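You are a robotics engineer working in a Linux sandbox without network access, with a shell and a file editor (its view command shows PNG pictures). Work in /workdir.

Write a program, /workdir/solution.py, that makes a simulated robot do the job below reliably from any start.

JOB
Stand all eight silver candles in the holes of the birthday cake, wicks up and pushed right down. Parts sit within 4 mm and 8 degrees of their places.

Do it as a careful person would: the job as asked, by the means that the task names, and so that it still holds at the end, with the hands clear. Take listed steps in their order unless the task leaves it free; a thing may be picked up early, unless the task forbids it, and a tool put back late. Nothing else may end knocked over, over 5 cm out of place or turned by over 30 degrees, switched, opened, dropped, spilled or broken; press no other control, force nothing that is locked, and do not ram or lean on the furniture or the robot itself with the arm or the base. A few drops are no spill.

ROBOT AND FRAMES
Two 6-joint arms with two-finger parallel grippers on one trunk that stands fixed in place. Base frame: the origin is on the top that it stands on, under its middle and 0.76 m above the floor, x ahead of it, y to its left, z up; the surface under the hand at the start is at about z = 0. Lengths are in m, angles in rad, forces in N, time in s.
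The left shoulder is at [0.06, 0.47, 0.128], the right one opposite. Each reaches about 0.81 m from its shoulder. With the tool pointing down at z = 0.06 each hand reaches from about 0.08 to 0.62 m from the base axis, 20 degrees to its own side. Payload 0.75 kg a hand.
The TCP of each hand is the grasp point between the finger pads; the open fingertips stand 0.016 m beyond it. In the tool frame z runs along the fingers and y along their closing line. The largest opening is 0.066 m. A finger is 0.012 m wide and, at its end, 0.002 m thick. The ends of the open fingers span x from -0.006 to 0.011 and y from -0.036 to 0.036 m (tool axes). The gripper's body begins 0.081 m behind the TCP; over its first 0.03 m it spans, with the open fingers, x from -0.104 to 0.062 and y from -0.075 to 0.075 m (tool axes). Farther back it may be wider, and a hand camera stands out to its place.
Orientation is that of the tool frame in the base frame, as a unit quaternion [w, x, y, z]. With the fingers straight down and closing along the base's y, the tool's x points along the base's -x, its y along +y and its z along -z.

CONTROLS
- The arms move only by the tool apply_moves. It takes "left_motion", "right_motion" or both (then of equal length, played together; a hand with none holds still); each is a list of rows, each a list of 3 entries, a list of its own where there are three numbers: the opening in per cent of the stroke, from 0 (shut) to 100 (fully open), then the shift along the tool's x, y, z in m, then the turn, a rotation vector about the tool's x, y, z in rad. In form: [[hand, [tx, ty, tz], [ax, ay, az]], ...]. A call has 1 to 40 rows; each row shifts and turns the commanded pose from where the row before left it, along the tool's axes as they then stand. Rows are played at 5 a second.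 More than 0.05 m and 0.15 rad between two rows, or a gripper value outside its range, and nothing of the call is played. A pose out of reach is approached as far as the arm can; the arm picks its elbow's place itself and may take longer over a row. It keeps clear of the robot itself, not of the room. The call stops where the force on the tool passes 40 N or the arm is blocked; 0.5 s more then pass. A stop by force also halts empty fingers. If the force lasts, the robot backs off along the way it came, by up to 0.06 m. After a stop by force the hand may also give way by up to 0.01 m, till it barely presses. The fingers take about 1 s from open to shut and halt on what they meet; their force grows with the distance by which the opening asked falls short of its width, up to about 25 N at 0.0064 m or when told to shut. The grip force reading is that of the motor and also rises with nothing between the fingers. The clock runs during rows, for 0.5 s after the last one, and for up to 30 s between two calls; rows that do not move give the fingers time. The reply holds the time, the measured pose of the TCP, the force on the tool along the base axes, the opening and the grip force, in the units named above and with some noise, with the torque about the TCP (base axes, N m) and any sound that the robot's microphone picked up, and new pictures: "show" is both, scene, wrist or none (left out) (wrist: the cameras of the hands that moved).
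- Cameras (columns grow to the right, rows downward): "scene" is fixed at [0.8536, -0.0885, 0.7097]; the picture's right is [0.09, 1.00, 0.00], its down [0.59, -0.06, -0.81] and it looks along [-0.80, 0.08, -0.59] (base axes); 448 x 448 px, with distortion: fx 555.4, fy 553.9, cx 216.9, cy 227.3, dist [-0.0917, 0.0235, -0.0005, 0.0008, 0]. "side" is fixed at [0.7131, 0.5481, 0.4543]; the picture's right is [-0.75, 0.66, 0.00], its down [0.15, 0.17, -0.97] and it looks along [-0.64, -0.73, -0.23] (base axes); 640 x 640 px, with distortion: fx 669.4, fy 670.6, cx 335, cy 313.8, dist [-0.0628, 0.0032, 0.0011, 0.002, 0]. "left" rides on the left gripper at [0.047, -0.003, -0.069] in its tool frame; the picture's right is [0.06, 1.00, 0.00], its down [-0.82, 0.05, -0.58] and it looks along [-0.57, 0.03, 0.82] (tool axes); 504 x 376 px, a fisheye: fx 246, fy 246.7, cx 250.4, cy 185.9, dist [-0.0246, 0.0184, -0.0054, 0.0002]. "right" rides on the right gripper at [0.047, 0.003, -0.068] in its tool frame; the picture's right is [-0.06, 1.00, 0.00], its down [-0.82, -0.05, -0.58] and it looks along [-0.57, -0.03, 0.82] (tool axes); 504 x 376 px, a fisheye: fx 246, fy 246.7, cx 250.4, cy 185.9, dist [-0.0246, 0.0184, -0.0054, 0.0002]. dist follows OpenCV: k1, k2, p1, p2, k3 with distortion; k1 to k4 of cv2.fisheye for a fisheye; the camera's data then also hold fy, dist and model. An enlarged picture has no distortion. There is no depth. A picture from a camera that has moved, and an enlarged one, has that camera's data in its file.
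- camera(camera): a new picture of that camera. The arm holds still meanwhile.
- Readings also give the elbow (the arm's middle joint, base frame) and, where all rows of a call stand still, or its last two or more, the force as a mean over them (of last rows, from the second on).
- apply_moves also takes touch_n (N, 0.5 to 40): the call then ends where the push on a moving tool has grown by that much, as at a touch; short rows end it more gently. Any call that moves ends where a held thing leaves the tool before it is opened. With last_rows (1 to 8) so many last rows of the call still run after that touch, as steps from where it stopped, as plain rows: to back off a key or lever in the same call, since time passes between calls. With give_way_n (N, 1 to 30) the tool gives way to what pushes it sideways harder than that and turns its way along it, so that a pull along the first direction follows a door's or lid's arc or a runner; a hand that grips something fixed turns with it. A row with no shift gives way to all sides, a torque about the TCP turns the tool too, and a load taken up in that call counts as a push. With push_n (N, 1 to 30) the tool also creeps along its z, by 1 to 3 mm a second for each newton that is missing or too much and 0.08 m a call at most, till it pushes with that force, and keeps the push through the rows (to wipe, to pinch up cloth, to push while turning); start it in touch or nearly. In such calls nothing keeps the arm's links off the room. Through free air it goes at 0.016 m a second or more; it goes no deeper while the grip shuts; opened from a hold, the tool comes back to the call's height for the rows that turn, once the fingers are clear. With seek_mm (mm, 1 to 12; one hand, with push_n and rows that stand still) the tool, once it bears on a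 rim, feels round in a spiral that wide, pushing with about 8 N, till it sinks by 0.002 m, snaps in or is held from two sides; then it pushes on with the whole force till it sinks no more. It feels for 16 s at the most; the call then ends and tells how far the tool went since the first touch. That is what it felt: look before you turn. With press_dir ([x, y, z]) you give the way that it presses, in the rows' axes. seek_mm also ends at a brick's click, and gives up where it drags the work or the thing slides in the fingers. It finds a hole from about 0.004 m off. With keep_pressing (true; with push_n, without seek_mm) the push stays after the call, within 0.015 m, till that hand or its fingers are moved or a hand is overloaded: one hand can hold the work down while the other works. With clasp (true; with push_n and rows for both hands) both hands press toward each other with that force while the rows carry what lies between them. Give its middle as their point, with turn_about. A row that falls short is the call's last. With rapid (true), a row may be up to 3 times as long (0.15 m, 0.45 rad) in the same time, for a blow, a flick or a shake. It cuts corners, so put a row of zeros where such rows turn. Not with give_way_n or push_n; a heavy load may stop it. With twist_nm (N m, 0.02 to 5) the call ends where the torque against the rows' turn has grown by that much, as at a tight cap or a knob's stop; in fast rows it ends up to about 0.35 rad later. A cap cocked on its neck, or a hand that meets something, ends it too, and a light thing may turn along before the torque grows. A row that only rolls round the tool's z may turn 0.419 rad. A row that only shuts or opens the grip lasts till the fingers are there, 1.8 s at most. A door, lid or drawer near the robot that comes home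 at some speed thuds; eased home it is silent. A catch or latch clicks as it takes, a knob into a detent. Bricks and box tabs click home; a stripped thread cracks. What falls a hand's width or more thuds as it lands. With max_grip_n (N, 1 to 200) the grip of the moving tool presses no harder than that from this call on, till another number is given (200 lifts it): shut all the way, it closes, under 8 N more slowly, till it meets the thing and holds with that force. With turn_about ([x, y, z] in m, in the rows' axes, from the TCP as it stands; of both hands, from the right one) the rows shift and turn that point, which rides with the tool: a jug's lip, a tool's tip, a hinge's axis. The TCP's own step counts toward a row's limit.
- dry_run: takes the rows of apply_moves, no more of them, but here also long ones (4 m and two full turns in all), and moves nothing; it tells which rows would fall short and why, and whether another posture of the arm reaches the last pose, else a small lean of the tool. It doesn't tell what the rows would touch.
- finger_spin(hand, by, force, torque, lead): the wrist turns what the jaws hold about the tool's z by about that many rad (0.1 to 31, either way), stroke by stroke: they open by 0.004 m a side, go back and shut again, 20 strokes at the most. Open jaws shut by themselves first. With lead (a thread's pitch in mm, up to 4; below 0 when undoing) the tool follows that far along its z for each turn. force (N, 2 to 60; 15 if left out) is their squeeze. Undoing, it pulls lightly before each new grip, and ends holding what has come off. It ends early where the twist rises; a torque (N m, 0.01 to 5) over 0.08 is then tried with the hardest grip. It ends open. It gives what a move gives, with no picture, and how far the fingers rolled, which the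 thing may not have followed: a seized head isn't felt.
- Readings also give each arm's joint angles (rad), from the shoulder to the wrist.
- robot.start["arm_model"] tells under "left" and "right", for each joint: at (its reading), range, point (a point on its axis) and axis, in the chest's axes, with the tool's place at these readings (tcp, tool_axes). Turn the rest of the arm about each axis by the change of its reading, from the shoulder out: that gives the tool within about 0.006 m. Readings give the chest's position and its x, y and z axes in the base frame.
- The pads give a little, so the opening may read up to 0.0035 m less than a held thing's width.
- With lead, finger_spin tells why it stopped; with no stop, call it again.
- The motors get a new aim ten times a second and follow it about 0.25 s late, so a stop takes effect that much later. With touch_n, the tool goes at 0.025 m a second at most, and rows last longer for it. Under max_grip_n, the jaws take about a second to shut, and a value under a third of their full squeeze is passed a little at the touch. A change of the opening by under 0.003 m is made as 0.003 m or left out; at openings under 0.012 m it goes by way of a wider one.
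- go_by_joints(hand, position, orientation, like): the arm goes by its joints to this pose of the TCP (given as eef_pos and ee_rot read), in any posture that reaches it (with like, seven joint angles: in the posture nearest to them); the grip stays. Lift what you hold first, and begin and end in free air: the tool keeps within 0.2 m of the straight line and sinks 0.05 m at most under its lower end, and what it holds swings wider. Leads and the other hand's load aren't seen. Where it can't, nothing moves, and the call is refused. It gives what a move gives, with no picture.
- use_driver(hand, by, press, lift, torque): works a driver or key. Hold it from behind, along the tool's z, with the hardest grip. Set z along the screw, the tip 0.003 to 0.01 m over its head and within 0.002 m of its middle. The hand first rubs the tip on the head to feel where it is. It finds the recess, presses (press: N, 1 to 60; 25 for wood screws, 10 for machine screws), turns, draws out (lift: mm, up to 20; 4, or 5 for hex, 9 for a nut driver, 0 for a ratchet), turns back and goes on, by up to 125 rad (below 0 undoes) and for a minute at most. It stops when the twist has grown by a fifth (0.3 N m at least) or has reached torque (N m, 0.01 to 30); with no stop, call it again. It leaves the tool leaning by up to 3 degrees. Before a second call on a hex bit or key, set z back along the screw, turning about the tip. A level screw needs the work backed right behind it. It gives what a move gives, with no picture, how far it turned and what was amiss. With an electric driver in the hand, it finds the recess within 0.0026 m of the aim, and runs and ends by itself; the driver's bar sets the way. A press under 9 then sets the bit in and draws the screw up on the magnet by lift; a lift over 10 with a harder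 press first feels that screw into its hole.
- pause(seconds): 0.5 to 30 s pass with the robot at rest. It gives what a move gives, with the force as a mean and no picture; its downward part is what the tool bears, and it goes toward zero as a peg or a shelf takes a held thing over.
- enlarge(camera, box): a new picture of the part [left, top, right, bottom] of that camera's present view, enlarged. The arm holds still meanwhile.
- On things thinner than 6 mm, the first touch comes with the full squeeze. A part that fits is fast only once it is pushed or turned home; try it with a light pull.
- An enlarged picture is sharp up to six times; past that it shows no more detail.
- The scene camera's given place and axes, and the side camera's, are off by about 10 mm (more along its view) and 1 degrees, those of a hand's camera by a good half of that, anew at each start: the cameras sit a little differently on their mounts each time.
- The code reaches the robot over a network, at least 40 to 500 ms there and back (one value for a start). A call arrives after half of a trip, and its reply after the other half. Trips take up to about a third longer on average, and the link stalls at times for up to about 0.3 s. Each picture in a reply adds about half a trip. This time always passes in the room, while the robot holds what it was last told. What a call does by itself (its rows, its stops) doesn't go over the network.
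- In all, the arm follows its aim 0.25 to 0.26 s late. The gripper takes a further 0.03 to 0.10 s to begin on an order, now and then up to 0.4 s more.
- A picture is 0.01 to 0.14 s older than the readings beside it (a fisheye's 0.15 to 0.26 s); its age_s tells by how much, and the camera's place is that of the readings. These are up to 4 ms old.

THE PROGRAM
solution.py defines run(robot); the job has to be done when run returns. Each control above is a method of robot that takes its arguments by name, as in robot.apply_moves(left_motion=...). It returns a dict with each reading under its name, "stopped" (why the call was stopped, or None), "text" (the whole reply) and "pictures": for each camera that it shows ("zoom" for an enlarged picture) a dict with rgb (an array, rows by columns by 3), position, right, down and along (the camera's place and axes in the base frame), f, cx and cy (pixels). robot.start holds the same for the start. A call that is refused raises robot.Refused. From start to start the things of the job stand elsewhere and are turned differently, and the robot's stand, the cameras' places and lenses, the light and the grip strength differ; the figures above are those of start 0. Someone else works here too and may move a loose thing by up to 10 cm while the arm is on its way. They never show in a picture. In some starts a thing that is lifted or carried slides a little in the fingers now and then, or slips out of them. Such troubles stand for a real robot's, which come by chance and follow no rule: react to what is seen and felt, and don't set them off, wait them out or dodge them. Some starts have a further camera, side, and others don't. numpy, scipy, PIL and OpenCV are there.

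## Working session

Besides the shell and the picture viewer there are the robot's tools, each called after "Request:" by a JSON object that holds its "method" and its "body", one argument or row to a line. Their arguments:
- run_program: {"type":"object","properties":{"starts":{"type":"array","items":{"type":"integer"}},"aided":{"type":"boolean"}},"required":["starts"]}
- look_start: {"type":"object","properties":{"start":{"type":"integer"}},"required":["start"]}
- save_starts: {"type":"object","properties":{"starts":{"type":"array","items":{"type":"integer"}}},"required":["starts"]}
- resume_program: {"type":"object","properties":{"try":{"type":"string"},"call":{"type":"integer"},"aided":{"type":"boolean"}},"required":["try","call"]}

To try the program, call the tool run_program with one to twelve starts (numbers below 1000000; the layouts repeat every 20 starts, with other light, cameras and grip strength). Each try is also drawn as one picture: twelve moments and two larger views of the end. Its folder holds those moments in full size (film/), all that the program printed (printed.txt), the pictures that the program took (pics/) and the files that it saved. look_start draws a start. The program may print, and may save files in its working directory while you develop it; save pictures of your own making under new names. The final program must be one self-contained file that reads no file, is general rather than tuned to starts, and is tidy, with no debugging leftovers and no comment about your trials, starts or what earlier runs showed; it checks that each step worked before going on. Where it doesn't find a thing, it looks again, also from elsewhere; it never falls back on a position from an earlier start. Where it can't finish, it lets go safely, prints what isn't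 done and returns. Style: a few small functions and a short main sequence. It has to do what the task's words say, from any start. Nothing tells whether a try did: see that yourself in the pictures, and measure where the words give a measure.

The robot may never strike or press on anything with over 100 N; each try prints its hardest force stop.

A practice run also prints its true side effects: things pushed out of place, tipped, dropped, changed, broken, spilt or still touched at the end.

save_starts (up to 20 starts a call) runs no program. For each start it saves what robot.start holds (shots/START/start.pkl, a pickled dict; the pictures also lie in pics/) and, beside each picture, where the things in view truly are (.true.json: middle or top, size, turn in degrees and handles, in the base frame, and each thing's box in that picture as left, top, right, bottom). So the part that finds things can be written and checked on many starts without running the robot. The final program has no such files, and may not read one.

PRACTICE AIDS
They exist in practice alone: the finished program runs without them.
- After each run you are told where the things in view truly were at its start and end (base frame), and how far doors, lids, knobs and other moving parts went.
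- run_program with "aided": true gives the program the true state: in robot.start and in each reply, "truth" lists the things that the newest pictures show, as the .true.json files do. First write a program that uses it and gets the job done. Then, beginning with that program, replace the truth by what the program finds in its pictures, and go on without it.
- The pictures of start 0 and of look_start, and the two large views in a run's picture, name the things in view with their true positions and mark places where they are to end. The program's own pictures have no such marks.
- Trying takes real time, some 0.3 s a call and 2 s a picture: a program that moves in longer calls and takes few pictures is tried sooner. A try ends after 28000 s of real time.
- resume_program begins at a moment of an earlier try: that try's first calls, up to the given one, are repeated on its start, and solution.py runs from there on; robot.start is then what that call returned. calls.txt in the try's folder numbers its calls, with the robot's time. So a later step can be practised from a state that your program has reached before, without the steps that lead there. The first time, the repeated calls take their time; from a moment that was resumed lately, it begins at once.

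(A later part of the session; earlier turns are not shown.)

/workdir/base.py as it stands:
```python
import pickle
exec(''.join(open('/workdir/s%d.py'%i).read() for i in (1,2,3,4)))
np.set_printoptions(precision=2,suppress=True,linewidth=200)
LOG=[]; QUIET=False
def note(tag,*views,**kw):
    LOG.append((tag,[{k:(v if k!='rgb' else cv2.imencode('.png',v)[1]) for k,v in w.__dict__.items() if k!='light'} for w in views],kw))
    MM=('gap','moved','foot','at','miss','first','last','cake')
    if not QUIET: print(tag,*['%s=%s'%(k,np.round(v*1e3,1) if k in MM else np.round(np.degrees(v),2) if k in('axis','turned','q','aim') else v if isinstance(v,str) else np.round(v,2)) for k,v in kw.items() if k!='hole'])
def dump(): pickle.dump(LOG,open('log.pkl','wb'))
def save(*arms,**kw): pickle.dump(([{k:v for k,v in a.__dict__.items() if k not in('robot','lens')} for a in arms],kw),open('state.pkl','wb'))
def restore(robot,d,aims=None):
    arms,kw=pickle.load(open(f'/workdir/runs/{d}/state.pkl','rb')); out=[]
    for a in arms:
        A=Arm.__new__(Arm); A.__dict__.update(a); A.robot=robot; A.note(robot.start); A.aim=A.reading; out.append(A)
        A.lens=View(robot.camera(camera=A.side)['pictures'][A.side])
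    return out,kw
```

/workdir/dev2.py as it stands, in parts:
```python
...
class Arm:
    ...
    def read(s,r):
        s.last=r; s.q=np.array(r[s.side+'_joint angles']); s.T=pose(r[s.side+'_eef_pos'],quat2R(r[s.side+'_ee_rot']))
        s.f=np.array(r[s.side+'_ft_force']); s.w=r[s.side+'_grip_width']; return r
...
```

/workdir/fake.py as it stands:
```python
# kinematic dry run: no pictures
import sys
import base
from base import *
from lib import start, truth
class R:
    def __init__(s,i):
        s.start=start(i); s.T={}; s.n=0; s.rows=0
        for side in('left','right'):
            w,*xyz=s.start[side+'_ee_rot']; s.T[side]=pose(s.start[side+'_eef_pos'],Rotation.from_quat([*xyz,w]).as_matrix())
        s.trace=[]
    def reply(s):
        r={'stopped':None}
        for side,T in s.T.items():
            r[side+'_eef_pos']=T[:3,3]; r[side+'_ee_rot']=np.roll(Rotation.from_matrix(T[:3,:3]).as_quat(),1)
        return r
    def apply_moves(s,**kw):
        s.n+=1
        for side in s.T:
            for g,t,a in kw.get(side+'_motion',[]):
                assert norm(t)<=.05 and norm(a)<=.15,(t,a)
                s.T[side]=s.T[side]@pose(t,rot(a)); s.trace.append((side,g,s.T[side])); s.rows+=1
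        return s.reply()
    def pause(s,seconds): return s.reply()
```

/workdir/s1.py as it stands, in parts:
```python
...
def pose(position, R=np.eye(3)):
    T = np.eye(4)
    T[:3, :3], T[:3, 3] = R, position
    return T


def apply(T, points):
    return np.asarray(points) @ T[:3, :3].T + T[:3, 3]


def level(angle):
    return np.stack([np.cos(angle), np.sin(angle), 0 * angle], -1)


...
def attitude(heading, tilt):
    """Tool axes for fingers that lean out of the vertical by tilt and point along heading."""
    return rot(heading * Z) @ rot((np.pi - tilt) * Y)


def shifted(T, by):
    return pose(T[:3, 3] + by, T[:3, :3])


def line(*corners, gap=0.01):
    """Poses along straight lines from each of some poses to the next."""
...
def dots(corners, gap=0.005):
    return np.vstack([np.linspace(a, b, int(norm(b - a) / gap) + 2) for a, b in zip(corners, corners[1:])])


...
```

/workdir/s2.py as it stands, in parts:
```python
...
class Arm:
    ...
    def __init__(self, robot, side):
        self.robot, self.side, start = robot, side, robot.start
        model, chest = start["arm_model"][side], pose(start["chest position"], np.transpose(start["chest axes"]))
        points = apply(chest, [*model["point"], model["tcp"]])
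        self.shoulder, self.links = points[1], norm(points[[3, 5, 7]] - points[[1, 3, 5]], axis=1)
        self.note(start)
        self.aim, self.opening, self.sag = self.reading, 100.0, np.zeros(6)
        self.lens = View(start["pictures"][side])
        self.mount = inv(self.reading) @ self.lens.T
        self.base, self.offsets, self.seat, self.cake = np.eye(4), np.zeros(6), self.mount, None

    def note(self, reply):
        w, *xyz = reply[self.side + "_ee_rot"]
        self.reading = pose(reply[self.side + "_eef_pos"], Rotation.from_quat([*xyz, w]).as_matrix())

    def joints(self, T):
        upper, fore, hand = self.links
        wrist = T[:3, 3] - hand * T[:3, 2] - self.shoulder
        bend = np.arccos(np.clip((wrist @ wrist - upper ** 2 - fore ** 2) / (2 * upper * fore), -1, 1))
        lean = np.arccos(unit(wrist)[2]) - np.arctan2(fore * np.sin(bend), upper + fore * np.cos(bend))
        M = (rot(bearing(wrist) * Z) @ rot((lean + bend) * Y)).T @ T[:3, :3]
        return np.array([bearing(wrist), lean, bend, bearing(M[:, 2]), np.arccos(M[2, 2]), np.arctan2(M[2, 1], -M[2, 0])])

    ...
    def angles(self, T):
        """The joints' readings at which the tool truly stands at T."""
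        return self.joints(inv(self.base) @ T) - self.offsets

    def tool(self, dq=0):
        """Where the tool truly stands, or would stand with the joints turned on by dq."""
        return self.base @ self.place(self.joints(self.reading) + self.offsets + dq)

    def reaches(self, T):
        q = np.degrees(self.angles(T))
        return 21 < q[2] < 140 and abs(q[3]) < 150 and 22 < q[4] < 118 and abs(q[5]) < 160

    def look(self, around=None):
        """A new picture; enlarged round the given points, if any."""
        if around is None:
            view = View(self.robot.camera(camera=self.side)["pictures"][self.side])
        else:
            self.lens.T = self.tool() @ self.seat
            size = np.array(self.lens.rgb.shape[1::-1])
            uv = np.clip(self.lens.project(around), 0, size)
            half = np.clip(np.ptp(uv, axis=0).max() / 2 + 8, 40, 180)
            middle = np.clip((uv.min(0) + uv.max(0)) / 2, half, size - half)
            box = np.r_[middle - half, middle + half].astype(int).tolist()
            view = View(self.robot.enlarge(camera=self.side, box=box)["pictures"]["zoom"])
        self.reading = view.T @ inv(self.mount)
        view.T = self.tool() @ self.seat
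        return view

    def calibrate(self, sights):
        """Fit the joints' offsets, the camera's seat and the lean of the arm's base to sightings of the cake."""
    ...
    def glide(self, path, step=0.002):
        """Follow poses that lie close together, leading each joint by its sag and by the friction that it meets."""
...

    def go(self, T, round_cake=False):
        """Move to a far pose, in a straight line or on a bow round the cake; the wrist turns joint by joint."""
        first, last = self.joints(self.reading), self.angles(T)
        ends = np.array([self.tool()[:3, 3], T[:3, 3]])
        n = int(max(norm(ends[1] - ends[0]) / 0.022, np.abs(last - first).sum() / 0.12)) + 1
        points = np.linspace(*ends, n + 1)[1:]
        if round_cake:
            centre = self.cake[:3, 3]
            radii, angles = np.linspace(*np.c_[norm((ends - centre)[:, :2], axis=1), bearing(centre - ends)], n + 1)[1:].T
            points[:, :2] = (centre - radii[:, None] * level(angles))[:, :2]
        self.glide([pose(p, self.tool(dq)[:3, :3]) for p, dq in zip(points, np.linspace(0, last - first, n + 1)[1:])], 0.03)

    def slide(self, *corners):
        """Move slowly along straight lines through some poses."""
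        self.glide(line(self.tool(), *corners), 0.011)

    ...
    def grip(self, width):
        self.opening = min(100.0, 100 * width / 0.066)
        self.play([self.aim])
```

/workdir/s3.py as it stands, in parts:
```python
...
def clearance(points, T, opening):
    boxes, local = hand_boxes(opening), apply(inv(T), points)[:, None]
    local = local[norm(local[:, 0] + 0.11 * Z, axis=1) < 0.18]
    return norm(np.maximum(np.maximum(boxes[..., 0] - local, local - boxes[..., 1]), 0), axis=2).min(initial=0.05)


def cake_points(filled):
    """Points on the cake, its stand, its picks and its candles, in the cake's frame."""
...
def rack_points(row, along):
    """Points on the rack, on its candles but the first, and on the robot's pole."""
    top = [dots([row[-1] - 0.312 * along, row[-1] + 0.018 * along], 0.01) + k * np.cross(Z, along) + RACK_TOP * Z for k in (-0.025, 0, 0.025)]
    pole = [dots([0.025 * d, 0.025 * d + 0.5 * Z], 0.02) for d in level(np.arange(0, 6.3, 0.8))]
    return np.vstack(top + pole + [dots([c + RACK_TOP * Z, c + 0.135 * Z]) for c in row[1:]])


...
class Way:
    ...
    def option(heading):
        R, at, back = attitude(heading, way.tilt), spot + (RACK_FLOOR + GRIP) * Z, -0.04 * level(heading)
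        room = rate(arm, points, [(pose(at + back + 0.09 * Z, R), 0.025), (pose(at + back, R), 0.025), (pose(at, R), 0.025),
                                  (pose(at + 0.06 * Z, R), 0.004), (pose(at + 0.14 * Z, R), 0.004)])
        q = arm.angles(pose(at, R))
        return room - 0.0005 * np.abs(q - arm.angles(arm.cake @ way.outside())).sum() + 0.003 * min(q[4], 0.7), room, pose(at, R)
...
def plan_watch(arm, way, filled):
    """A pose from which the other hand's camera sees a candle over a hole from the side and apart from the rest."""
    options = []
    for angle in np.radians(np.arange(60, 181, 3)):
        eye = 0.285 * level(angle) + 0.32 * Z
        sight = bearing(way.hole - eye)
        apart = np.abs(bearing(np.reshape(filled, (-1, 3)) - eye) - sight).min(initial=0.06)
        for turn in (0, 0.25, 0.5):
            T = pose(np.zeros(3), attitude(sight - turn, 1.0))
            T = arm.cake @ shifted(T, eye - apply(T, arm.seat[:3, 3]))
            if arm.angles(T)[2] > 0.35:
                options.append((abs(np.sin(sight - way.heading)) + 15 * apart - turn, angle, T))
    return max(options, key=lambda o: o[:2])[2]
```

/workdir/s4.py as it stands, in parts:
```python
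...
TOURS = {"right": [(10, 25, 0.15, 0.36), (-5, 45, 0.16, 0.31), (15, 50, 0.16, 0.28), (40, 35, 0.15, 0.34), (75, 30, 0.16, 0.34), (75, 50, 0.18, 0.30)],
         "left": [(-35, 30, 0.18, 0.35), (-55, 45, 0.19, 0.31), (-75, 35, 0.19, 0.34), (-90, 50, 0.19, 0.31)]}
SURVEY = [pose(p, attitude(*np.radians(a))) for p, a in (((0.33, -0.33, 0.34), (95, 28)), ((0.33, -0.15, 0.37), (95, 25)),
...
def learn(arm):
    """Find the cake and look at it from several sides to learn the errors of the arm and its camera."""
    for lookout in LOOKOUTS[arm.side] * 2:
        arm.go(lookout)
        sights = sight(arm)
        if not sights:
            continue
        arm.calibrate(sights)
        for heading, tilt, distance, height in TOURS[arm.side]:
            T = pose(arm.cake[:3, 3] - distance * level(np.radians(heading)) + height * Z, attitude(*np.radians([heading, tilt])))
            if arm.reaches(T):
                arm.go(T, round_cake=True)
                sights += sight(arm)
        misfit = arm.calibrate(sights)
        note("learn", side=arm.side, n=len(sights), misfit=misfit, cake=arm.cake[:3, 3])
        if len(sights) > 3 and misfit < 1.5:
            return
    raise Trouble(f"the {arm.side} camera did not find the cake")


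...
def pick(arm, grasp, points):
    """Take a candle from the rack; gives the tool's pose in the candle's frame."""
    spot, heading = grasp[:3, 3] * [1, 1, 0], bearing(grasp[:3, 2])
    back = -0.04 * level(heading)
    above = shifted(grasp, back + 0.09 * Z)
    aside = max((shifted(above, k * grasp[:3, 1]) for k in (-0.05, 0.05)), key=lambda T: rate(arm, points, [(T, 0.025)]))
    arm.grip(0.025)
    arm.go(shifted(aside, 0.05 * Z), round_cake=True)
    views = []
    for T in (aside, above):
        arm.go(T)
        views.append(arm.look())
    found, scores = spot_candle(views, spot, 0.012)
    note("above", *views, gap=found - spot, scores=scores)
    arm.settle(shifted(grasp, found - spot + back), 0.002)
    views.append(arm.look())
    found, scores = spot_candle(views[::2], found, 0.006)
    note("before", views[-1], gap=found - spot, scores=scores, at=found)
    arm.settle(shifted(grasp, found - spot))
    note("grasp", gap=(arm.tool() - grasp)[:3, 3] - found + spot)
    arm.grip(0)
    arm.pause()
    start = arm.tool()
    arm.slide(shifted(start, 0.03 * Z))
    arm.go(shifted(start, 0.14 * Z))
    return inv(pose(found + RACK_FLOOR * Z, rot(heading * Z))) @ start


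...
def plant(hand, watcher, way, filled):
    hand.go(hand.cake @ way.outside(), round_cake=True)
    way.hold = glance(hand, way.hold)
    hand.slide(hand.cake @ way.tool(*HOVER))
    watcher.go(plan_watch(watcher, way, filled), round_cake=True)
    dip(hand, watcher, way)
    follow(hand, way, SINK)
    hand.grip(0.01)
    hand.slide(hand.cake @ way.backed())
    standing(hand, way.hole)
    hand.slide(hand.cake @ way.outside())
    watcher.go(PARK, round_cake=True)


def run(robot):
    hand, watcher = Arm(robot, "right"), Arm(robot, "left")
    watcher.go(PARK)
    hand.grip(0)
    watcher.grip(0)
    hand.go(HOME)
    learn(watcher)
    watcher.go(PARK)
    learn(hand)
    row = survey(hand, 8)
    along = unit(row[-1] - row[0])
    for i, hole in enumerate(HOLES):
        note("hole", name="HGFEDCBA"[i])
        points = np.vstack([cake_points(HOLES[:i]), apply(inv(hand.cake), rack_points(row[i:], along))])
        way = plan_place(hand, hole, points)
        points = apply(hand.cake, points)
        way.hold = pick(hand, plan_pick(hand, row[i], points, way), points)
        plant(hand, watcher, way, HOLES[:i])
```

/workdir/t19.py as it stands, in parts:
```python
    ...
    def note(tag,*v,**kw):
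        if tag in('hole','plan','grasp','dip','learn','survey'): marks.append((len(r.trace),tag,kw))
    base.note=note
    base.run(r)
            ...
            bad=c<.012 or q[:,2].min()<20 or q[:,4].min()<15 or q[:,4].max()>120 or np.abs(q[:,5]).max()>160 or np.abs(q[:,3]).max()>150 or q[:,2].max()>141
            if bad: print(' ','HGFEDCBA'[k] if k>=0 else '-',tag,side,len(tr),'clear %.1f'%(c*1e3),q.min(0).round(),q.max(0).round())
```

```bash
cd /workdir && sed -i 's/base.inspect=lambda hand,w,way: .*/base.inspect=lambda hand,w,way: way.candle(*DIP[-1])/' t19.py && python t19.py 0 4
```

```text
start 0 calls 305 rows 3277
  - begin left 161 clear 44.9 [-65. -17.  29. -45.  49. -60.] [ -7.  32.  85.  19. 122.  66.]
  H grasp left 73 clear 0.0 [-89. -23.  27.  -9.  84. -66.] [-8. 46. 88. 53. 99. 19.]
  H grasp right 119 clear 8.3 [  -4.    5.   31.   60.   74. -142.] [ 34.  57. 117.  82. 101. -89.]
  H dip left 73 clear 0.0 [-89. -23.  28. -10.  84. -66.] [-7. 45. 88. 53. 99. 20.]
  H dip right 62 clear 3.3 [  -2.   32.   27.   62.   87. -106.] [ 18.  57.  72.  81. 100. -87.]
  B dip right 58 clear 10.5 [ 65.  11.  74. -80.  50.  73.] [ 89.  27. 100. -52.  69. 106.]Traceback (most recent call last):
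  File "/workdir/t19.py", line 20, in <module>
    base.run(r)
    ~~~~~~~~^^^
  File "<string>", line 756, in run
  File "<string>", line 601, in learn
base.Trouble: the left camera did not find the cake
```

```bash
cd /workdir && python - <<'EOF'
s=open('t19.py').read()
s=s.replace("            if bad: print(","            j=np.argmin([clearance(pts,T,g*.00066) for g,T in tr]); Tj=tr[j][1]; pj=pts[np.argmin([clearance(p[None],Tj,tr[j][0]*.00066) for p in pts])] if c<.012 else 0*Z\n            if bad: print(").replace("q.max(0).round())","q.max(0).round(),j,Tj[:3,3].round(3)*1000,pj*1000)")
s=s.replace("marks.append((len(r.trace),tag,kw))","marks.append((len(r.trace),tag,kw))\n        if tag=='learn': print(kw)")
open('t19.py','w').write(s)
EOF
python t19.py 0 9 4
```

```text
{'side': 'left', 'n': 5, 'misfit': np.float64(1.0221700148841501e-06), 'cake': array([ 0.47, -0.07, -0.  ])}
{'side': 'right', 'n': 7, 'misfit': np.float64(6.062765775831416e-07), 'cake': array([ 0.47, -0.07, -0.  ])}
start 0 calls 305 rows 3277
  - begin left 161 clear 44.9 [-65. -17.  29. -45.  49. -60.] [ -7.  32.  85.  19. 122.  66.] 159 [471. 119. 303.] [0. 0. 0.]
  H grasp left 73 clear 0.0 [-89. -23.  27.  -9.  84. -66.] [-8. 46. 88. 53. 99. 19.] 56 [199.  29. 335.] [ 17.42  17.93 480.77]
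  H grasp right 119 clear 8.3 [  -4.    5.   31.   60.   74. -142.] [ 34.  57. 117.  82. 101. -89.] 106 [ 519. -151.  260.] [ 500.4 -190.5  254.5]
  H dip left 73 clear 0.0 [-89. -23.  28. -10.  84. -66.] [-7. 45. 88. 53. 99. 20.] 9 [217. -14. 336.] [ 25.     0.   480.77]
  H dip right 62 clear 3.3 [  -2.   32.   27.   62.   87. -106.] [ 18.  57.  72.  81. 100. -87.] 30 [ 519. -140.  229.] [ 500.4 -190.5  254.5]
  B dip right 58 clear 10.5 [ 65.  11.  74. -80.  50.  73.] [ 89.  27. 100. -52.  69. 106.] 26 [397. -34. 217.] [412.23 -40.72 192.  ]
{'side': 'left', 'n': 4, 'misfit': np.float64(1.2978058577341038e-06), 'cake': array([ 0.47, -0.12, -0.  ])}
{'side': 'right', 'n': 7, 'misfit': np.float64(5.975392923792115e-07), 'cake': array([ 0.47, -0.12, -0.  ])}
start 9 calls 303 rows 3230
  H grasp left 71 clear 0.0 [-89. -23.  29.  -9.  77. -61.] [-8. 45. 88. 50. 95. 19.] 56 [209.   3. 334.] [ 17.42  17.93 480.77]
  H grasp right 129 clear 10.7 [ -12.   -3.   32.   52.   76. -148.] [ 30.  57. 129.  81. 112. -92.] 107 [ 520. -200.  262.] [ 500.4 -240.5  254.5]
  H dip left 72 clear 0.0 [-89. -22.  29. -10.  77. -61.] [-7. 43. 88. 50. 95. 20.] 10 [216. -17. 337.] [ 25.     0.   480.77]
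  H dip right 59 clear 5.8 [  -7.   36.   27.   62.   96. -105.] [ 13.  57.  66.  79. 107. -91.] 31 [ 519. -189.  224.] [ 498.74 -236.36  254.5 ]
  G plan right 216 clear 14.2 [  -7.  -26.   50.  -77.   55. -105.] [113.  39. 137.  79. 122. 139.] 214 [ 159. -180.   71.] [0. 0. 0.]
  E plan right 106 clear 12.0 [ 74. -22. 100. -82.  56. 100.] [105.  29. 129. -54.  86. 133.] 105 [179. -98.  79.] [188.   -63.    90.86]
{'side': 'left', 'n': 3, 'misfit': np.float64(1.789438377851336e-06), 'cake': array([ 0.47, -0.17, -0.  ])}
{'side': 'left', 'n': 3, 'misfit': np.float64(1.3973922670225471e-06), 'cake': array([ 0.47, -0.17, -0.  ])}
{'side': 'left', 'n': 3, 'misfit': np.float64(1.7811748219958664e-06), 'cake': array([ 0.47, -0.17, -0.  ])}
{'side': 'left', 'n': 3, 'misfit': np.float64(1.397247977109936e-06), 'cake': array([ 0.47, -0.17, -0.  ])}Traceback (most recent call last):
  File "/workdir/t19.py", line 21, in <module>
    base.run(r)
    ~~~~~~~~^^^
  File "<string>", line 756, in run
  File "<string>", line 601, in learn
base.Trouble: the left camera did not find the cake
```

View /workdir/start0/pics/000_scene.png

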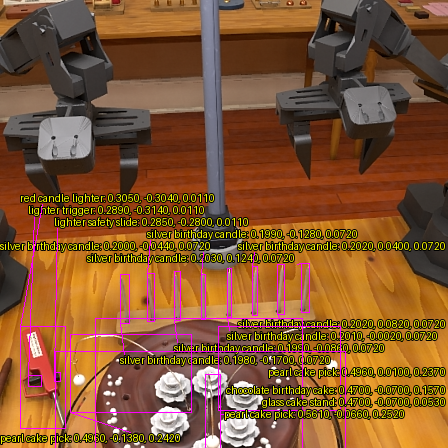

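```bash
cd /workdir && python - <<'EOF'
from fake import *
a=Arm(R(0),'left'); print(a.links,a.shoulder)
for h,t,d,z in [(-35,30,.18,.35),(-55,45,.19,.31),(-75,35,.19,.34),(-90,50,.19,.31),(-25,40,.2,.33),(-45,30,.22,.35),(-55,50,.22,.3),(-75,35,.23,.34),(-90,50,.23,.31),(-70,55,.22,.29),(-35,50,.21,.3),(-40,55,.21,.31),(-60,35,.23,.33)]:
    o=[]
    for y in (-.07,-.12,-.17,-.22):
        T=pose(np.array([.47,y,0])-d*level(np.radians(h))+z*Z,attitude(*np.radians([h,t]))); o.append((int(a.reaches(T)),np.degrees(a.angles(T))[[2,4]].round().astype(int).tolist()))
    print(h,t,d,z,o)
EOF
```

```text
[0.31 0.3  0.2 ] [0.06 0.47 0.13]
-35 30 0.18 0.35 [(1, [36, 89]), (0, [0, 104]), (0, [0, 102]), (0, [0, 100])]
-55 45 0.19 0.31 [(1, [77, 49]), (1, [67, 51]), (1, [55, 54]), (1, [38, 61])]
-75 35 0.19 0.34 [(1, [46, 81]), (1, [33, 84]), (0, [0, 96]), (0, [0, 94])]
-90 50 0.19 0.31 [(1, [49, 77]), (1, [39, 76]), (1, [23, 78]), (0, [0, 84])]
-25 40 0.2 0.33 [(1, [51, 78]), (1, [30, 85]), (0, [0, 96]), (0, [0, 95])]
-45 30 0.22 0.35 [(1, [55, 80]), (1, [41, 85]), (0, [15, 95]), (0, [0, 100])]
-55 50 0.22 0.3 [(1, [90, 39]), (1, [82, 40]), (1, [72, 42]), (1, [60, 45])]
-75 35 0.23 0.34 [(1, [56, 80]), (1, [46, 80]), (1, [32, 83]), (0, [0, 96])]
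-90 50 0.23 0.31 [(1, [55, 79]), (1, [48, 77]), (1, [37, 76]), (0, [17, 80])]
-70 55 0.22 0.29 [(1, [89, 45]), (1, [83, 42]), (1, [75, 40]), (1, [64, 40])]
-35 50 0.21 0.3 [(1, [81, 52]), (1, [69, 55]), (1, [55, 59]), (1, [34, 67])]
-40 55 0.21 0.31 [(1, [87, 42]), (1, [77, 45]), (1, [64, 49]), (1, [48, 54])]
-60 35 0.23 0.33 [(1, [69, 68]), (1, [60, 69]), (1, [48, 72]), (1, [29, 79])]
```

```bash
cd /workdir && python - <<'EOF'
s=open('s3.py').read()
s=s.replace("if arm.angles(T)[2] > 0.35:","if arm.angles(T)[2] > 0.35 and apply(T, -0.24 * Z)[1] > 0.1:")
open('s3.py','w').write(s)
s=open('s4.py').read()
s=s.replace("[(-35, 30, 0.18, 0.35), (-55, 45, 0.19, 0.31), (-75, 35, 0.19, 0.34), (-90, 50, 0.19, 0.31)]","[(-35, 50, 0.2, 0.31), (-60, 35, 0.21, 0.33), (-70, 52, 0.2, 0.31), (-90, 50, 0.21, 0.31)]")
open('s4.py','w').write(s)
EOF
python t19.py 0 9 4 12 | cut -c1-200; python t18.py 0 9 4 | grep "^H"
```

```text
{'side': 'left', 'n': 5, 'misfit': np.float64(8.951999448694007e-07), 'cake': array([ 0.47, -0.07, -0.  ])}
{'side': 'right', 'n': 7, 'misfit': np.float64(6.062765775831416e-07), 'cake': array([ 0.47, -0.07, -0.  ])}
start 0 calls 305 rows 3271
  - begin left 177 clear 50.0 [-70. -17.  29. -46.  50. -60.] [ -7.  30.  85.  34. 122.  68.] 0 [262. 120. 353.] [0. 0. 0.]
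  H grasp right 119 clear 8.3 [  -4.    5.   31.   60.   74. -142.] [ 34.  57. 117.  82. 101. -89.] 106 [ 519. -151.  260.] [ 500.4 -190.5  254.5]
  H dip right 62 clear 3.3 [  -2.   32.   27.   62.   87. -106.] [ 18.  57.  72.  81. 100. -87.] 30 [ 519. -140.  229.] [ 500.4 -190.5  254.5]
  B dip right 58 clear 10.5 [ 65.  11.  74. -80.  50.  73.] [ 89.  27. 100. -52.  69. 106.] 26 [397. -34. 217.] [412.23 -40.72 192.  ]
{'side': 'left', 'n': 5, 'misfit': np.float64(1.0219576839500883e-06), 'cake': array([ 0.47, -0.12, -0.  ])}
{'side': 'right', 'n': 7, 'misfit': np.float64(5.975392923792115e-07), 'cake': array([ 0.47, -0.12, -0.  ])}
start 9 calls 304 rows 3232
  H grasp right 129 clear 10.7 [ -12.   -3.   32.   52.   76. -148.] [ 30.  57. 129.  81. 112. -92.] 107 [ 520. -200.  262.] [ 500.4 -240.5  254.5]
  H dip right 59 clear 5.8 [  -7.   36.   27.   62.   96. -105.] [ 13.  57.  66.  79. 107. -91.] 31 [ 519. -189.  224.] [ 498.74 -236.36  254.5 ]
  G plan right 216 clear 14.2 [  -7.  -26.   50.  -77.   55. -105.] [113.  39. 137.  79. 122. 139.] 214 [ 159. -180.   71.] [0. 0. 0.]
  E plan right 106 clear 12.0 [ 74. -22. 100. -82.  56. 100.] [105.  29. 129. -54.  86. 133.] 105 [179. -98.  79.] [188.   -63.    90.86]
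{'side': 'left', 'n': 5, 'misfit': np.float64(1.109967178701571e-06), 'cake': array([ 0.47, -0.17, -0.  ])}
{'side': 'right', 'n': 7, 'misfit': np.float64(5.744557369432943e-07), 'cake': array([ 0.47, -0.17, -0.  ])}
start 4 calls 316 rows 3393
  H plan right 136 clear 11.5 [  17.  -10.   80.  -22.   62. -147.] [ 63.  15. 136.  81.  90.  39.] 124 [ 207. -196.   76.] [ 313.35 -239.06  105.  ]
  H grasp right 131 clear 10.1 [ -18.  -10.   25.   61.   62. -146.] [ 28.  61. 134.  82. 114. -90.] 2 [ 208. -196.   86.] [ 313.35 -239.06  105.  ]
  H dip right 60 clear 13.6 [ -12.   43.   19.   62.  104. -102.] [  8.  61.  55.  79. 115. -91.] 32 [ 525. -236.  229.] [0. 0. 0.]
  G plan right 204 clear 13.3 [ -12.  -19.   49.  -80.   51. -102.] [100.  43. 132.  79. 121. 135.] 193 [ 209. -153.   71.] [0. 0. 0.]
{'side': 'left', 'n': 5, 'misfit': np.float64(8.930558039267543e-07), 'cake': array([ 0.47, -0.07, -0.  ])}
{'side': 'right', 'n': 7, 'misfit': np.float64(6.081494443903769e-07), 'cake': array([ 0.47, -0.07, -0.  ])}
start 12 calls 303 rows 3413
  H dip right 64 clear 7.8 [  -1.   33.   25.   62.   87. -105.] [ 18.  58.  72.  81. 100. -85.] 32 [ 525. -143.  231.] [ 500.4 -189.5  254.5]
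  B grasp right 109 clear 11.7 [ 67.  11.  53. -83.  29.  53.] [ 90.  51. 100. -41.  69. 107.] 32 [218.  81. 234.] [ 19.39 -15.78 346.15]
  B dip right 57 clear 10.4 [ 65.  11.  74. -80.  51.  73.] [ 89.  27. 100. -53.  70. 106.] 25 [398. -36. 217.] [410.45 -43.44 192.  ]
  A plan right 135 clear 11.9 [ 82.  11.  46. -80.  37.  60.] [ 90.  61. 100. -45.  70. 106.] 20 [226.  68. 223.] [ 19.39 -15.78 326.92]
  A grasp right 124 clear 0.0 [ 63.  -2.  28. -87.  39.  50.] [ 94.  61. 113. -39.  69. 107.] 40 [202. 110. 225.] [ 25.     0.   346.15]
H room 3.3 [112.  62.  23.] q [ 15.  56.  32.  74.  97. -90.] | pick 16.0 135 [  34.   26.  117.   64.   74. -142.] | watch 156 -30 [-79.  16.  72.  48.  57. -62.] 1.3s
H room 5.4 [115.  62.  23.] q [ 10.  56.  33.  74. 105. -93.] | pick 16.0 140 [  30.   19.  128.   59.   77. -149.] | watch 147 -37 [-75.  18.  69.  42.  49. -52.] 1.4s
H room 7.5 [118.  62.  23.] q [  5.  57.  30.  74. 112. -94.] | pick 15.9 110 [  28.   15.  135.   81.   62. -146.] | watch 87 -84 [-33.  43.  31. -45.  69.  54.] 1.4s
```

```bash
cd /workdir && python - <<'EOF'
s=open('s2.py').read()
a=s.index('    def go(self'); b=s.index('    def slide(')
s=s[:a]+'''    def go(self, T):
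        """Move to a far pose joint by joint, on the flattest bow that keeps clear of things."""
        first, last = self.joints(self.reading), self.angles(T)
        ks = np.linspace(0, 1, int(np.abs(last - first).sum() / 0.1) + 3)[:, None]
        ends, tried = (self.tool(), T), []
        enough = min(0.03, *(self.room(end) for end in ends)) - 0.003
        for bow in BOWS:
            path = [self.tool(dq) for dq in ks * (last - first) + np.sin(np.pi * ks) * bow][1:]
            low = min(P[2, 3] for P in path) - min(end[2, 3] for end in ends) + 0.05
            tried.append((min(low, *(self.room(P) if self.reaches(P, 6) else -1 for P in path)) - 0.005 * norm(bow), path))
            if tried[-1][0] > enough:
                break
        room, path = max(tried, key=lambda option: option[0])
        note("go", side=self.side, room=room * 1000, enough=enough * 1000, bows=len(tried))
        self.glide(path, 0.03)

'''+s[b:]
a=s.index('    def reaches('); b=s.index('    def look(')
s=s[:a]+'''    def reaches(self, T, slack=0):
        """Whether the joints can take a pose with ease, and with the forearm clear of the robot's pole."""
        q, span = np.degrees(self.angles(T)), (apply(T, -self.links[2] * Z) - self.shoulder)[:2]
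        nearest = self.shoulder[:2] + span * np.clip(-self.shoulder[:2] @ span / (span @ span), 0, 1)
        return (np.abs(q[2:] - [80, 0, 70, 0]) < np.add([59, 150, 48, 160], slack)).all() and norm(nearest) > 0.085 - slack / 1000

    def room(self, T):
        """How far the hand, and the candle that it may hold, would be from things."""
        free = clearance(self.things, T, self.opening * 0.00066)
        if self.hold is None:
            return free
        local = apply(self.hold @ inv(T), self.things)
        return min(free, norm(local - np.clip(local, 0, 0.127 * Z), axis=1).min() - RADIUS)

'''+s[b:]
s=s.replace("self.base, self.offsets, self.seat, self.cake = np.eye(4), np.zeros(6), self.mount, None","self.base, self.offsets, self.seat = np.eye(4), np.zeros(6), self.mount\n        self.cake, self.hold, self.things = None, None, POLE")
s='''BOWS = sorted(np.c_[np.mgrid[-2:3, -2:3, -2:3].reshape(3, -1).T * 0.14, np.zeros((125, 3))], key=norm)
POLE = np.vstack([dots([0.025 * d, 0.025 * d + 0.6 * Z], 0.02) for d in level(np.arange(0, 6.3, 0.8))])


'''+s
open('s2.py','w').write(s)
s=open('s3.py').read()
s=s.replace("if arm.angles(T)[2] > 0.35 and apply(T, -0.24 * Z)[1] > 0.1:","if arm.reaches(T):")
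s=s.replace("    pole = [dots([0.025 * d, 0.025 * d + 0.5 * Z], 0.02) for d in level(np.arange(0, 6.3, 0.8))]\n","").replace("top + pole + [","top + [POLE] + [")
open('s3.py','w').write(s)
s=open('s4.py').read()
s=s.replace(", round_cake=True","")
s=s.replace("        arm.calibrate(sights)\n        for","        arm.calibrate(sights)\n        arm.things = np.vstack([POLE, apply(arm.cake, cake_points([]))])\n        for")
s=s.replace("    arm.go(shifted(start, 0.14 * Z))\n","    arm.glide(line(arm.tool(), shifted(start, 0.14 * Z)), 0.03)\n")
s=s.replace("        way.hold = pick(","        hand.things = watcher.things = np.vstack([points, dots([row[i], row[i] + 0.135 * Z])])\n        hand.hold = way.hold = pick(")
s=s.replace("        plant(hand, watcher, way, HOLES[:i])","        hand.things = points\n        plant(hand, watcher, way, HOLES[:i])")
s=s.replace("    hand.grip(0.01)\n","    hand.grip(0.01)\n    hand.hold = None\n")
open('s4.py','w').write(s)
s=open('t19.py').read()
s=s.replace("        if tag=='learn': print(kw)","        if tag=='go' and (kw['bows']>8 or kw['room']<15): print('   go',kw['side'],round(kw['room']),round(kw['enough']),kw['bows'],marks[-1][1] if marks else '')")
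open('t19.py','w').write(s)
EOF
time python t19.py 0 4 12 | cut -c1-200; python t18.py 0 9 4 | grep "^H"
```

```text
   go right 31 27 20 plan
start 0 calls 304 rows 3410
  - begin left 200 clear 50.0 [-70. -17.  29. -46.  50. -60.] [ -7.  30.  85.  34. 122.  68.] 0 [262. 120. 353.] [0. 0. 0.]
  H grasp right 105 clear 9.6 [  -2.    7.   31.   60.   74. -142.] [ 34.  57. 117.  81.  98. -89.] 92 [ 521. -150.  260.] [ 500.4 -190.5  254.5]
  H dip right 62 clear 3.2 [  -2.   32.   27.   62.   87. -106.] [ 18.  57.  72.  81. 100. -87.] 30 [ 519. -140.  229.] [ 500.4 -190.5  254.5]
  B dip right 58 clear 10.6 [ 65.  11.  74. -80.  50.  73.] [ 89.  27. 100. -52.  69. 106.] 26 [398. -34. 217.] [412.23 -40.72 192.  ]
   go right 30 27 21 grasp
   go right 21 27 125 plan
start 4 calls 300 rows 3386
  H plan right 115 clear 11.2 [  17.  -10.   85.  -22.   62. -147.] [ 63.  15. 136.  81.  80.  39.] 94 [ 206. -196.   74.] [ 313.35 -239.06  105.  ]
  H grasp right 115 clear 10.2 [ -12.   -8.   26.   67.   62. -146.] [ 28.  61. 134.  82. 114. -90.] 2 [ 207. -196.   83.] [ 313.35 -239.06  105.  ]
  H dip right 61 clear 12.8 [ -12.   43.   19.   62.  104. -102.] [  8.  61.  55.  78. 115. -91.] 33 [ 524. -236.  225.] [0. 0. 0.]
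   go right 39 27 38 grasp
   go right 35 27 38 plan
start 12 calls 302 rows 3522
  H grasp right 136 clear 11.8 [  -1.   -5.   29.   70.   30. -151.] [ 51.  58. 129. 126.  98. -88.] 124 [ 522. -147.  263.] [ 500.4 -189.5  254.5]
  H dip right 63 clear 6.8 [  -1.   33.   25.   62.   87. -105.] [ 18.  58.  72.  81. 100. -86.] 32 [ 524. -143.  232.] [ 500.4 -189.5  254.5]
  B dip right 57 clear 10.4 [ 65.  11.  74. -80.  51.  73.] [ 89.  27. 100. -53.  70. 106.] 25 [398. -36. 217.] [410.45 -43.44 192.  ]
H room 3.3 [112.  62.  23.] q [ 15.  56.  32.  74.  97. -90.] | pick 16.0 135 [  34.   26.  117.   64.   74. -142.] | watch 177 -13 [-85.  45.  28.  53.  84. -66.] 1.2s
H room 5.4 [115.  62.  23.] q [ 10.  56.  33.  74. 105. -93.] | pick 16.0 140 [  30.   19.  128.   59.   77. -149.] | watch 168 -21 [-84.  44.  30.  50.  77. -61.] 1.3s
H room 7.5 [118.  62.  23.] q [  5.  57.  30.  74. 112. -94.] | pick 15.9 110 [  28.   15.  135.   81.   62. -146.] | watch 159 -28 [-82.  44.  30.  46.  71. -55.] 1.5s
real	0m35.949s
user	0m35.815s
sys	0m0.152s
```

Request:
{"method": "run_program", "body": {
  "starts": [20,24],
  "aided": true
}}

```text
start 20: the program ran to its end; ended at 983 s after 471 calls; force stops 0; side effects: none; picture: runs/029_start20/film.png
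truly, at the start (base frame, m): silver birthday candle middle [0.203, 0.124, 0.072], turned 179.0 degrees; silver birthday candle middle [0.202, 0.082, 0.072], turned 179.0 degrees; silver birthday candle middle [0.202, 0.04, 0.072], turned 179.0 degrees; silver birthday candle middle [0.201, -0.002, 0.072], turned 179.0 degrees; silver birthday candle middle [0.2, -0.044, 0.072], turned 179.0 degrees; silver birthday candle middle [0.199, -0.086, 0.072], turned 179.0 degrees; silver birthday candle middle [0.199, -0.128, 0.072], turned 179.0 degrees; silver birthday candle middle [0.198, -0.17, 0.072], turned 179.0 degrees; pearl cake pick middle [0.496, -0.138, 0.242], turned -90.0 degrees; pearl cake pick middle [0.496, 0.01, 0.237], turned 90.0 degrees; chocolate birthday cake middle [0.47, -0.07, 0.157], turned 0.0 degrees; pearl cake pick middle [0.561, -0.066, 0.252], turned 0.0 degrees; greeting card middle [0.501, 0.52, 0.074], turned -85.0 degrees; black mobile phone middle [0.29, 0.44, 0.005], turned -80.0 degrees; phone side button middle [0.324, 0.408, 0.005], slid to -0.0 (shut 0.0, open 0.001); glass cake stand middle [0.47, -0.07, 0.053], turned 180.0 degrees
truly, at the end (base frame, m): silver birthday candle middle [0.398, -0.105, 0.229], turned 109.0 degrees; silver birthday candle middle [0.398, -0.036, 0.229], turned 147.0 degrees; silver birthday candle middle [0.43, -0.139, 0.229], turned 154.0 degrees; silver birthday candle middle [0.43, -0.07, 0.229], turned 154.0 degrees; silver birthday candle middle [0.43, -0.003, 0.229], turned -177.0 degrees; silver birthday candle middle [0.472, -0.151, 0.229], turned 166.0 degrees; silver birthday candle middle [0.472, 0.01, 0.229], turned 177.0 degrees; silver birthday candle middle [0.52, -0.138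, 0.229], turned -176.0 degrees; pearl cake pick middle [0.5, -0.138, 0.242], turned -86.0 degrees; chocolate birthday cake middle [0.47, -0.07, 0.157], turned 0.0 degrees; wooden candle block middle [0.201, -0.024, 0.016], turned -91.0 degrees; pearl cake pick middle [0.503, 0.01, 0.236], turned 83.0 degrees; glass cake stand middle [0.47, -0.07, 0.053], turned 180.0 degrees; red candle lighter middle [0.305, -0.304, 0.011], turned 20.0 degrees; pearl cake pick middle [0.561, -0.073, 0.252], turned -11.0 degrees; lighter trigger middle [0.289, -0.314, 0.011], slid to -0.0 (shut 0.0, open 0.007)
truly, parts that move: phone side button slides from 0 (shut) to 1 (open) mm: -0 at the start, -0 to -0 on the way, -0 at the end; lighter trigger slides from 0 (shut) to 7 (open) mm: -0 at the start, -0 to -0 on the way, -0 at the end; camera shutter button slides from 0 (shut) to 2 (open) mm: -0 at the start, -0 to -0 on the way, -0 at the end; lighter safety slide slides from 0 (shut) to 8 (open) mm: -0 at the start, -0 to -0 on the way, -0 at the end; camera power button slides from 0 (shut) to 2 (open) mm: -0 at the start, -0 to -0 on the way, -0 at the end; camera battery flap turns from 0 (shut) to 110 (open) degrees: 0 at the start, 0 to 0 on the way, 0 at the end; blue flip cap turns from 0 (shut) to 170 (open) degrees: 170 at the start, 170 to 170 on the way, 170 at the end; candle box lid turns from 0 (shut) to 170 (open) degrees: -0 at the start, -0 to -0 on the way, -0 at the end
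2 -0.2] turned=[-0.04 -0.16 -0.15]
measure match=0.87 rest=-0.3 gap=[-0.   1.2  2.5] axis=[-16.67  -6.26  54.46] scores=[0.66 0.65] foot=[ 0.1  3.2 20.5]
stage at=[-1.1 -2.3 -1.5]
stage at=[-0.3  1.5  1.9]
stage at=[0.2 0.9 0.7]
stage at=[0.1 1.  0.3]
stage at=[ 0.9 -0.3 -0.3]
stage at=[-0.7 -0.3 -1. ]
track side=left score=16.48 moved=[ 0.2  0.3 -0. ] turned=[0.04 0.02 0.02]
track side=right score=8.73 moved=[-0.3 -0.4  0.2] turned=[ 0.04 -0.14 -0.  ]
measure match=0.88 rest=0.0 gap=[1.4 1.3 0.5] axis=[-9.09 -3.14 56.48] scores=[0.63 0.54] foot=[ 0.3  0.8 -3.7]
dip depth=3.72 miss=[-0.3  0.6 -0.1]
stage at=[ 0.4 -0.3  0.2]
stage at=[ 0.1 -0.7 -0.2]
stage at=[ 0.2 -0.4 -0.2]
stage at=[-0.3 -0.4  0.4]
track side=right score=8.23 moved=[-0.1 -0.4  0.1] turned=[ 0.05 -0.11  0.03]
standing high=1.5 match=0.57 scores=[0.47] foot=[ -0.7   2.1 -25.9] axis=[ 1.23 -3.93 57.15]
go side=left room=50.0 enough=27.0 bows=1
hole name=A
way room=16.0 angles=[16. 55.  0.]
plan room=16.0 heading=55.0
go side=right room=48.67 enough=27.0 bows=1
go side=right room=45.92 enough=27.0 bows=1
go side=right room=30.48 enough=27.0 bows=1
above gap=[ 0.6 -0.6  0. ] scores=[0.51 0.54]
before gap=[ 0.3 -1.2  0. ] scores=[0.52 0.52] at=[197.9 123.3   0. ]
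grasp gap=[ 1.   0.8 -0.3]
go side=right room=33.02 enough=27.0 bows=1
glance scores=[0.61] slide=0.0 match=0.9 foot=[ 274.5 -139.4  210. ] axis=[-17.65  -6.21  54.16]
go side=left room=50.0 enough=27.0 bows=1
track side=left score=15.3 moved=[0.  0.2 0.2] turned=[-0.05  0.03  0.01]
track side=right score=9.1 moved=[-0.3  0.  -0.2] turned=[0.02 0.1  0.12]
measure match=0.9 rest=1.3 gap=[ 0.9 -0.2 -0.5] axis=[-19.56  -6.1   53.51] scores=[0.61 0.69] foot=[ 5.5 -0.8 20.2]
stage at=[-0.6  0.9 -0.9]
stage at=[-0.9  0.1  0.5]
stage at=[ 0.  -0.7 -0.9]
stage at=[0.4 0.  0.8]
stage at=[ 0.8 -1.   1.6]
stage at=[ 0.2  0.  -0.9]
track side=left score=15.36 moved=[ 0.  -0.1 -0. ] turned=[ 0.02 -0.04  0.  ]
track side=right score=8.72 moved=[-0.4 -0.1  0.4] turned=[ 0.01 -0.08  0.05]
measure match=0.89 rest=0.0 gap=[ 1.1  0.2 -0.1] axis=[-8.52 -2.34 56.61] scores=[0.65 0.6 ] foot=[ 0.7  0.4 -4.3]
dip depth=4.31 miss=[ 0.1  0.2 -0.1]
stage at=[-0.5  0.3 -0. ]
stage at=[-0.7  0.3 -1.2]
stage at=[-0.1  1.   0.9]
stage at=[-0.  -0.2 -0.9]
track side=right score=8.27 moved=[-0.5 -0.6  0.1] turned=[ 0.07 -0.18  0.02]
standing high=-1.75 match=0.83 scores=[0.5] foot=[  0.3  -0.8 -26. ] axis=[-0.02  0.06 57.3 ]
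go side=left room=50.0 enough=27.0 bows=1

start 24: the program ran to its end; ended at 1124 s after 498 calls; force stops 0; side effects: none; picture: runs/029_start24/film.png
truly, at the start (base frame, m): silver birthday candle middle [0.246, 0.092, 0.072], turned 172.0 degrees; silver birthday candle middle [0.24, 0.051, 0.072], turned 172.0 degrees; silver birthday candle middle [0.233, 0.009, 0.072], turned 172.0 degrees; silver birthday candle middle [0.227, -0.032, 0.072], turned 172.0 degrees; silver birthday candle middle [0.221, -0.074, 0.072], turned 172.0 degrees; silver birthday candle middle [0.215, -0.116, 0.072], turned 172.0 degrees; silver birthday candle middle [0.209, -0.157, 0.072], turned 172.0 degrees; silver birthday candle middle [0.202, -0.199, 0.072], turned 172.0 degrees; pearl cake pick middle [0.496, -0.238, 0.242], turned -90.0 degrees; pearl cake pick middle [0.496, -0.09, 0.237], turned 90.0 degrees; chocolate birthday cake middle [0.47, -0.17, 0.157], turned 0.0 degrees; pearl cake pick middle [0.561, -0.166, 0.252], turned 0.0 degrees; greeting card middle [0.501, 0.42, 0.074], turned -85.0 degrees; glass cake stand middle [0.47, -0.17, 0.053], turned 180.0 degrees; black mobile phone middle [0.29, 0.34, 0.005], turned -80.0 degrees; wooden candle block middle [0.224, -0.053, 0.016], turned -98.0 degrees
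truly, at the end (base frame, m): silver birthday candle middle [0.398, -0.205, 0.229], turned 150.0 degrees; silver birthday candle middle [0.398, -0.136, 0.229], turned 159.0 degrees; silver birthday candle middle [0.431, -0.238, 0.229], turned 155.0 degrees; silver birthday candle middle [0.43, -0.17, 0.229], turned 154.0 degrees; silver birthday candle middle [0.43, -0.103, 0.229], turned 157.0 degrees; silver birthday candle middle [0.472, -0.25, 0.229], turned 165.0 degrees; silver birthday candle middle [0.473, -0.09, 0.229], turned 169.0 degrees; silver birthday candle middle [0.52, -0.239, 0.229], turned -172.0 degrees; pearl cake pick middle [0.494, -0.238, 0.242], turned -92.0 degrees; chocolate birthday cake middle [0.47, -0.17, 0.157], turned 0.0 degrees; glass cake stand middle [0.47, -0.17, 0.053], turned 180.0 degrees; pearl cake pick middle [0.507, -0.09, 0.236], turned 80.0 degrees; red candle lighter middle [0.305, -0.404, 0.011], turned 20.0 degrees; pearl cake pick middle [0.561, -0.168, 0.252], turned -3.0 degrees; wooden candle block middle [0.224, -0.055, 0.016], turned -99.0 degrees; greeting card middle [0.501, 0.42, 0.074], turned -85.0 degrees
truly, parts that move: phone side button slides from 0 (shut) to 1 (open) mm: -0 at the start, -0 to -0 on the way, -0 at the end; lighter safety slide slides from 0 (shut) to 8 (open) mm: -0 at the start, -0 to -0 on the way, -0 at the end; candle box lid turns from 0 (shut) to 170 (open) degrees: -0 at the start, -0 to -0 on the way, -0 at the end; lighter trigger slides from 0 (shut) to 7 (open) mm: -0 at the start, -0 to -0 on the way, -0 at the end; camera shutter button slides from 0 (shut) to 2 (open) mm: -0 at the start, -0 to -0 on the way, -0 at the end
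0.2] turned=[ 0.67 -0.22  0.22]
measure match=0.9 rest=-0.1 gap=[-0.6  0.2 -0.3] axis=[-17.37  -4.61  54.41] scores=[0.69 0.63] foot=[ 2.4 -2.3 16.4]
stage at=[-0.4  1.2  1.5]
stage at=[-0.5  2.  -1.4]
stage at=[-0.2 -0.1 -0.1]
stage at=[-0.5 -0.   0.2]
stage at=[-0.  -1.1 -0.3]
stage at=[ 0.3  0.5 -0.2]
track side=left score=16.31 moved=[0.  0.1 0.1] turned=[-0.02  0.   -0.01]
track side=right score=9.25 moved=[ 0.8 -1.  -1.7] turned=[-0.5   0.13  0.28]
measure match=0.89 rest=0.0 gap=[ 1.2 -1.5  0.1] axis=[-9.21 -1.45 56.53] scores=[0.62 0.57] foot=[ 0.2  0.7 -2. ]
dip depth=1.99 miss=[-0.1  0.7 -0. ]
stage at=[-1.4 -0.4  0.1]
stage at=[-0.1  0.   0.2]
stage at=[0.5 0.7 0.6]
stage at=[-0.6 -0.3 -1.7]
track side=right score=9.92 moved=[ 0.  -0.5 -0.8] turned=[ 0.14 -0.02  0.13]
standing high=-1.25 match=0.82 scores=[0.46] foot=[  0.2  -0.6 -26. ] axis=[ 0.03 -0.09 57.3 ]
go side=left room=50.0 enough=27.0 bows=1
hole name=A
way room=16.0 angles=[16. 55.  0.]
plan room=16.0 heading=40.0
go side=right room=50.0 enough=27.0 bows=1
go side=right room=45.92 enough=27.0 bows=1
go side=right room=28.41 enough=25.41 bows=1
above gap=[ 1.2 -1.2  0. ] scores=[0.54 0.56]
before gap=[ 0.6 -2.7  0. ] scores=[0.53 0.59] at=[247.   89.2   0. ]
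grasp gap=[ 0.1  0.8 -0.4]
go side=right room=42.28 enough=27.0 bows=1
glance scores=[0.6] slide=-1.75 match=0.89 foot=[ 285.  -235.2  209.8] axis=[-17.48  -6.78  54.14]
go side=left room=50.0 enough=27.0 bows=1
track side=left score=15.73 moved=[-0.1  0.3  0.4] turned=[-0.01  0.04 -0.01]
track side=right score=9.53 moved=[-0.3  0.5 -0.2] turned=[ 0.   -0.01  0.01]
measure match=0.89 rest=0.5 gap=[0.6 2.  2. ] axis=[-17.99  -7.01  53.94] scores=[0.68 0.67] foot=[ 3.   3.7 22.3]
stage at=[0.9 1.1 1.4]
stage at=[-0.3  0.6  0. ]
stage at=[-0.5  0.2 -0.1]
stage at=[0.5 1.  0.7]
stage at=[-0.5 -1.4 -1.6]
stage at=[-0.6  0.2 -0.2]
track side=left score=16.21 moved=[ 0.1  0.2 -0.1] turned=[ 0.03 -0.02  0.  ]
track side=right score=9.38 moved=[-0.2  0.5 -0.3] turned=[0.04 0.03 0.14]
measure match=0.89 rest=0.0 gap=[ 1.7  0.7 -0.3] axis=[-8.75 -2.76 56.56] scores=[0.66 0.6 ] foot=[ 0.5  0.7 -3.8]
dip depth=3.8 miss=[-0.1  0.5 -0. ]
stage at=[-0.8  0.1 -0.3]
stage at=[-0.1 -0.3 -0.8]
stage at=[1.2 1.4 1.4]
stage at=[ 0.5  1.1 -0.3]
track side=right score=8.05 moved=[-0.   0.1 -1. ] turned=[0.07 0.11 0.17]
standing high=-1.25 match=0.79 scores=[0.55] foot=[ -0.1   0.4 -26. ] axis=[ 0.38 -1.07 57.28]
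go side=left room=50.0 enough=27.0 bows=1
```

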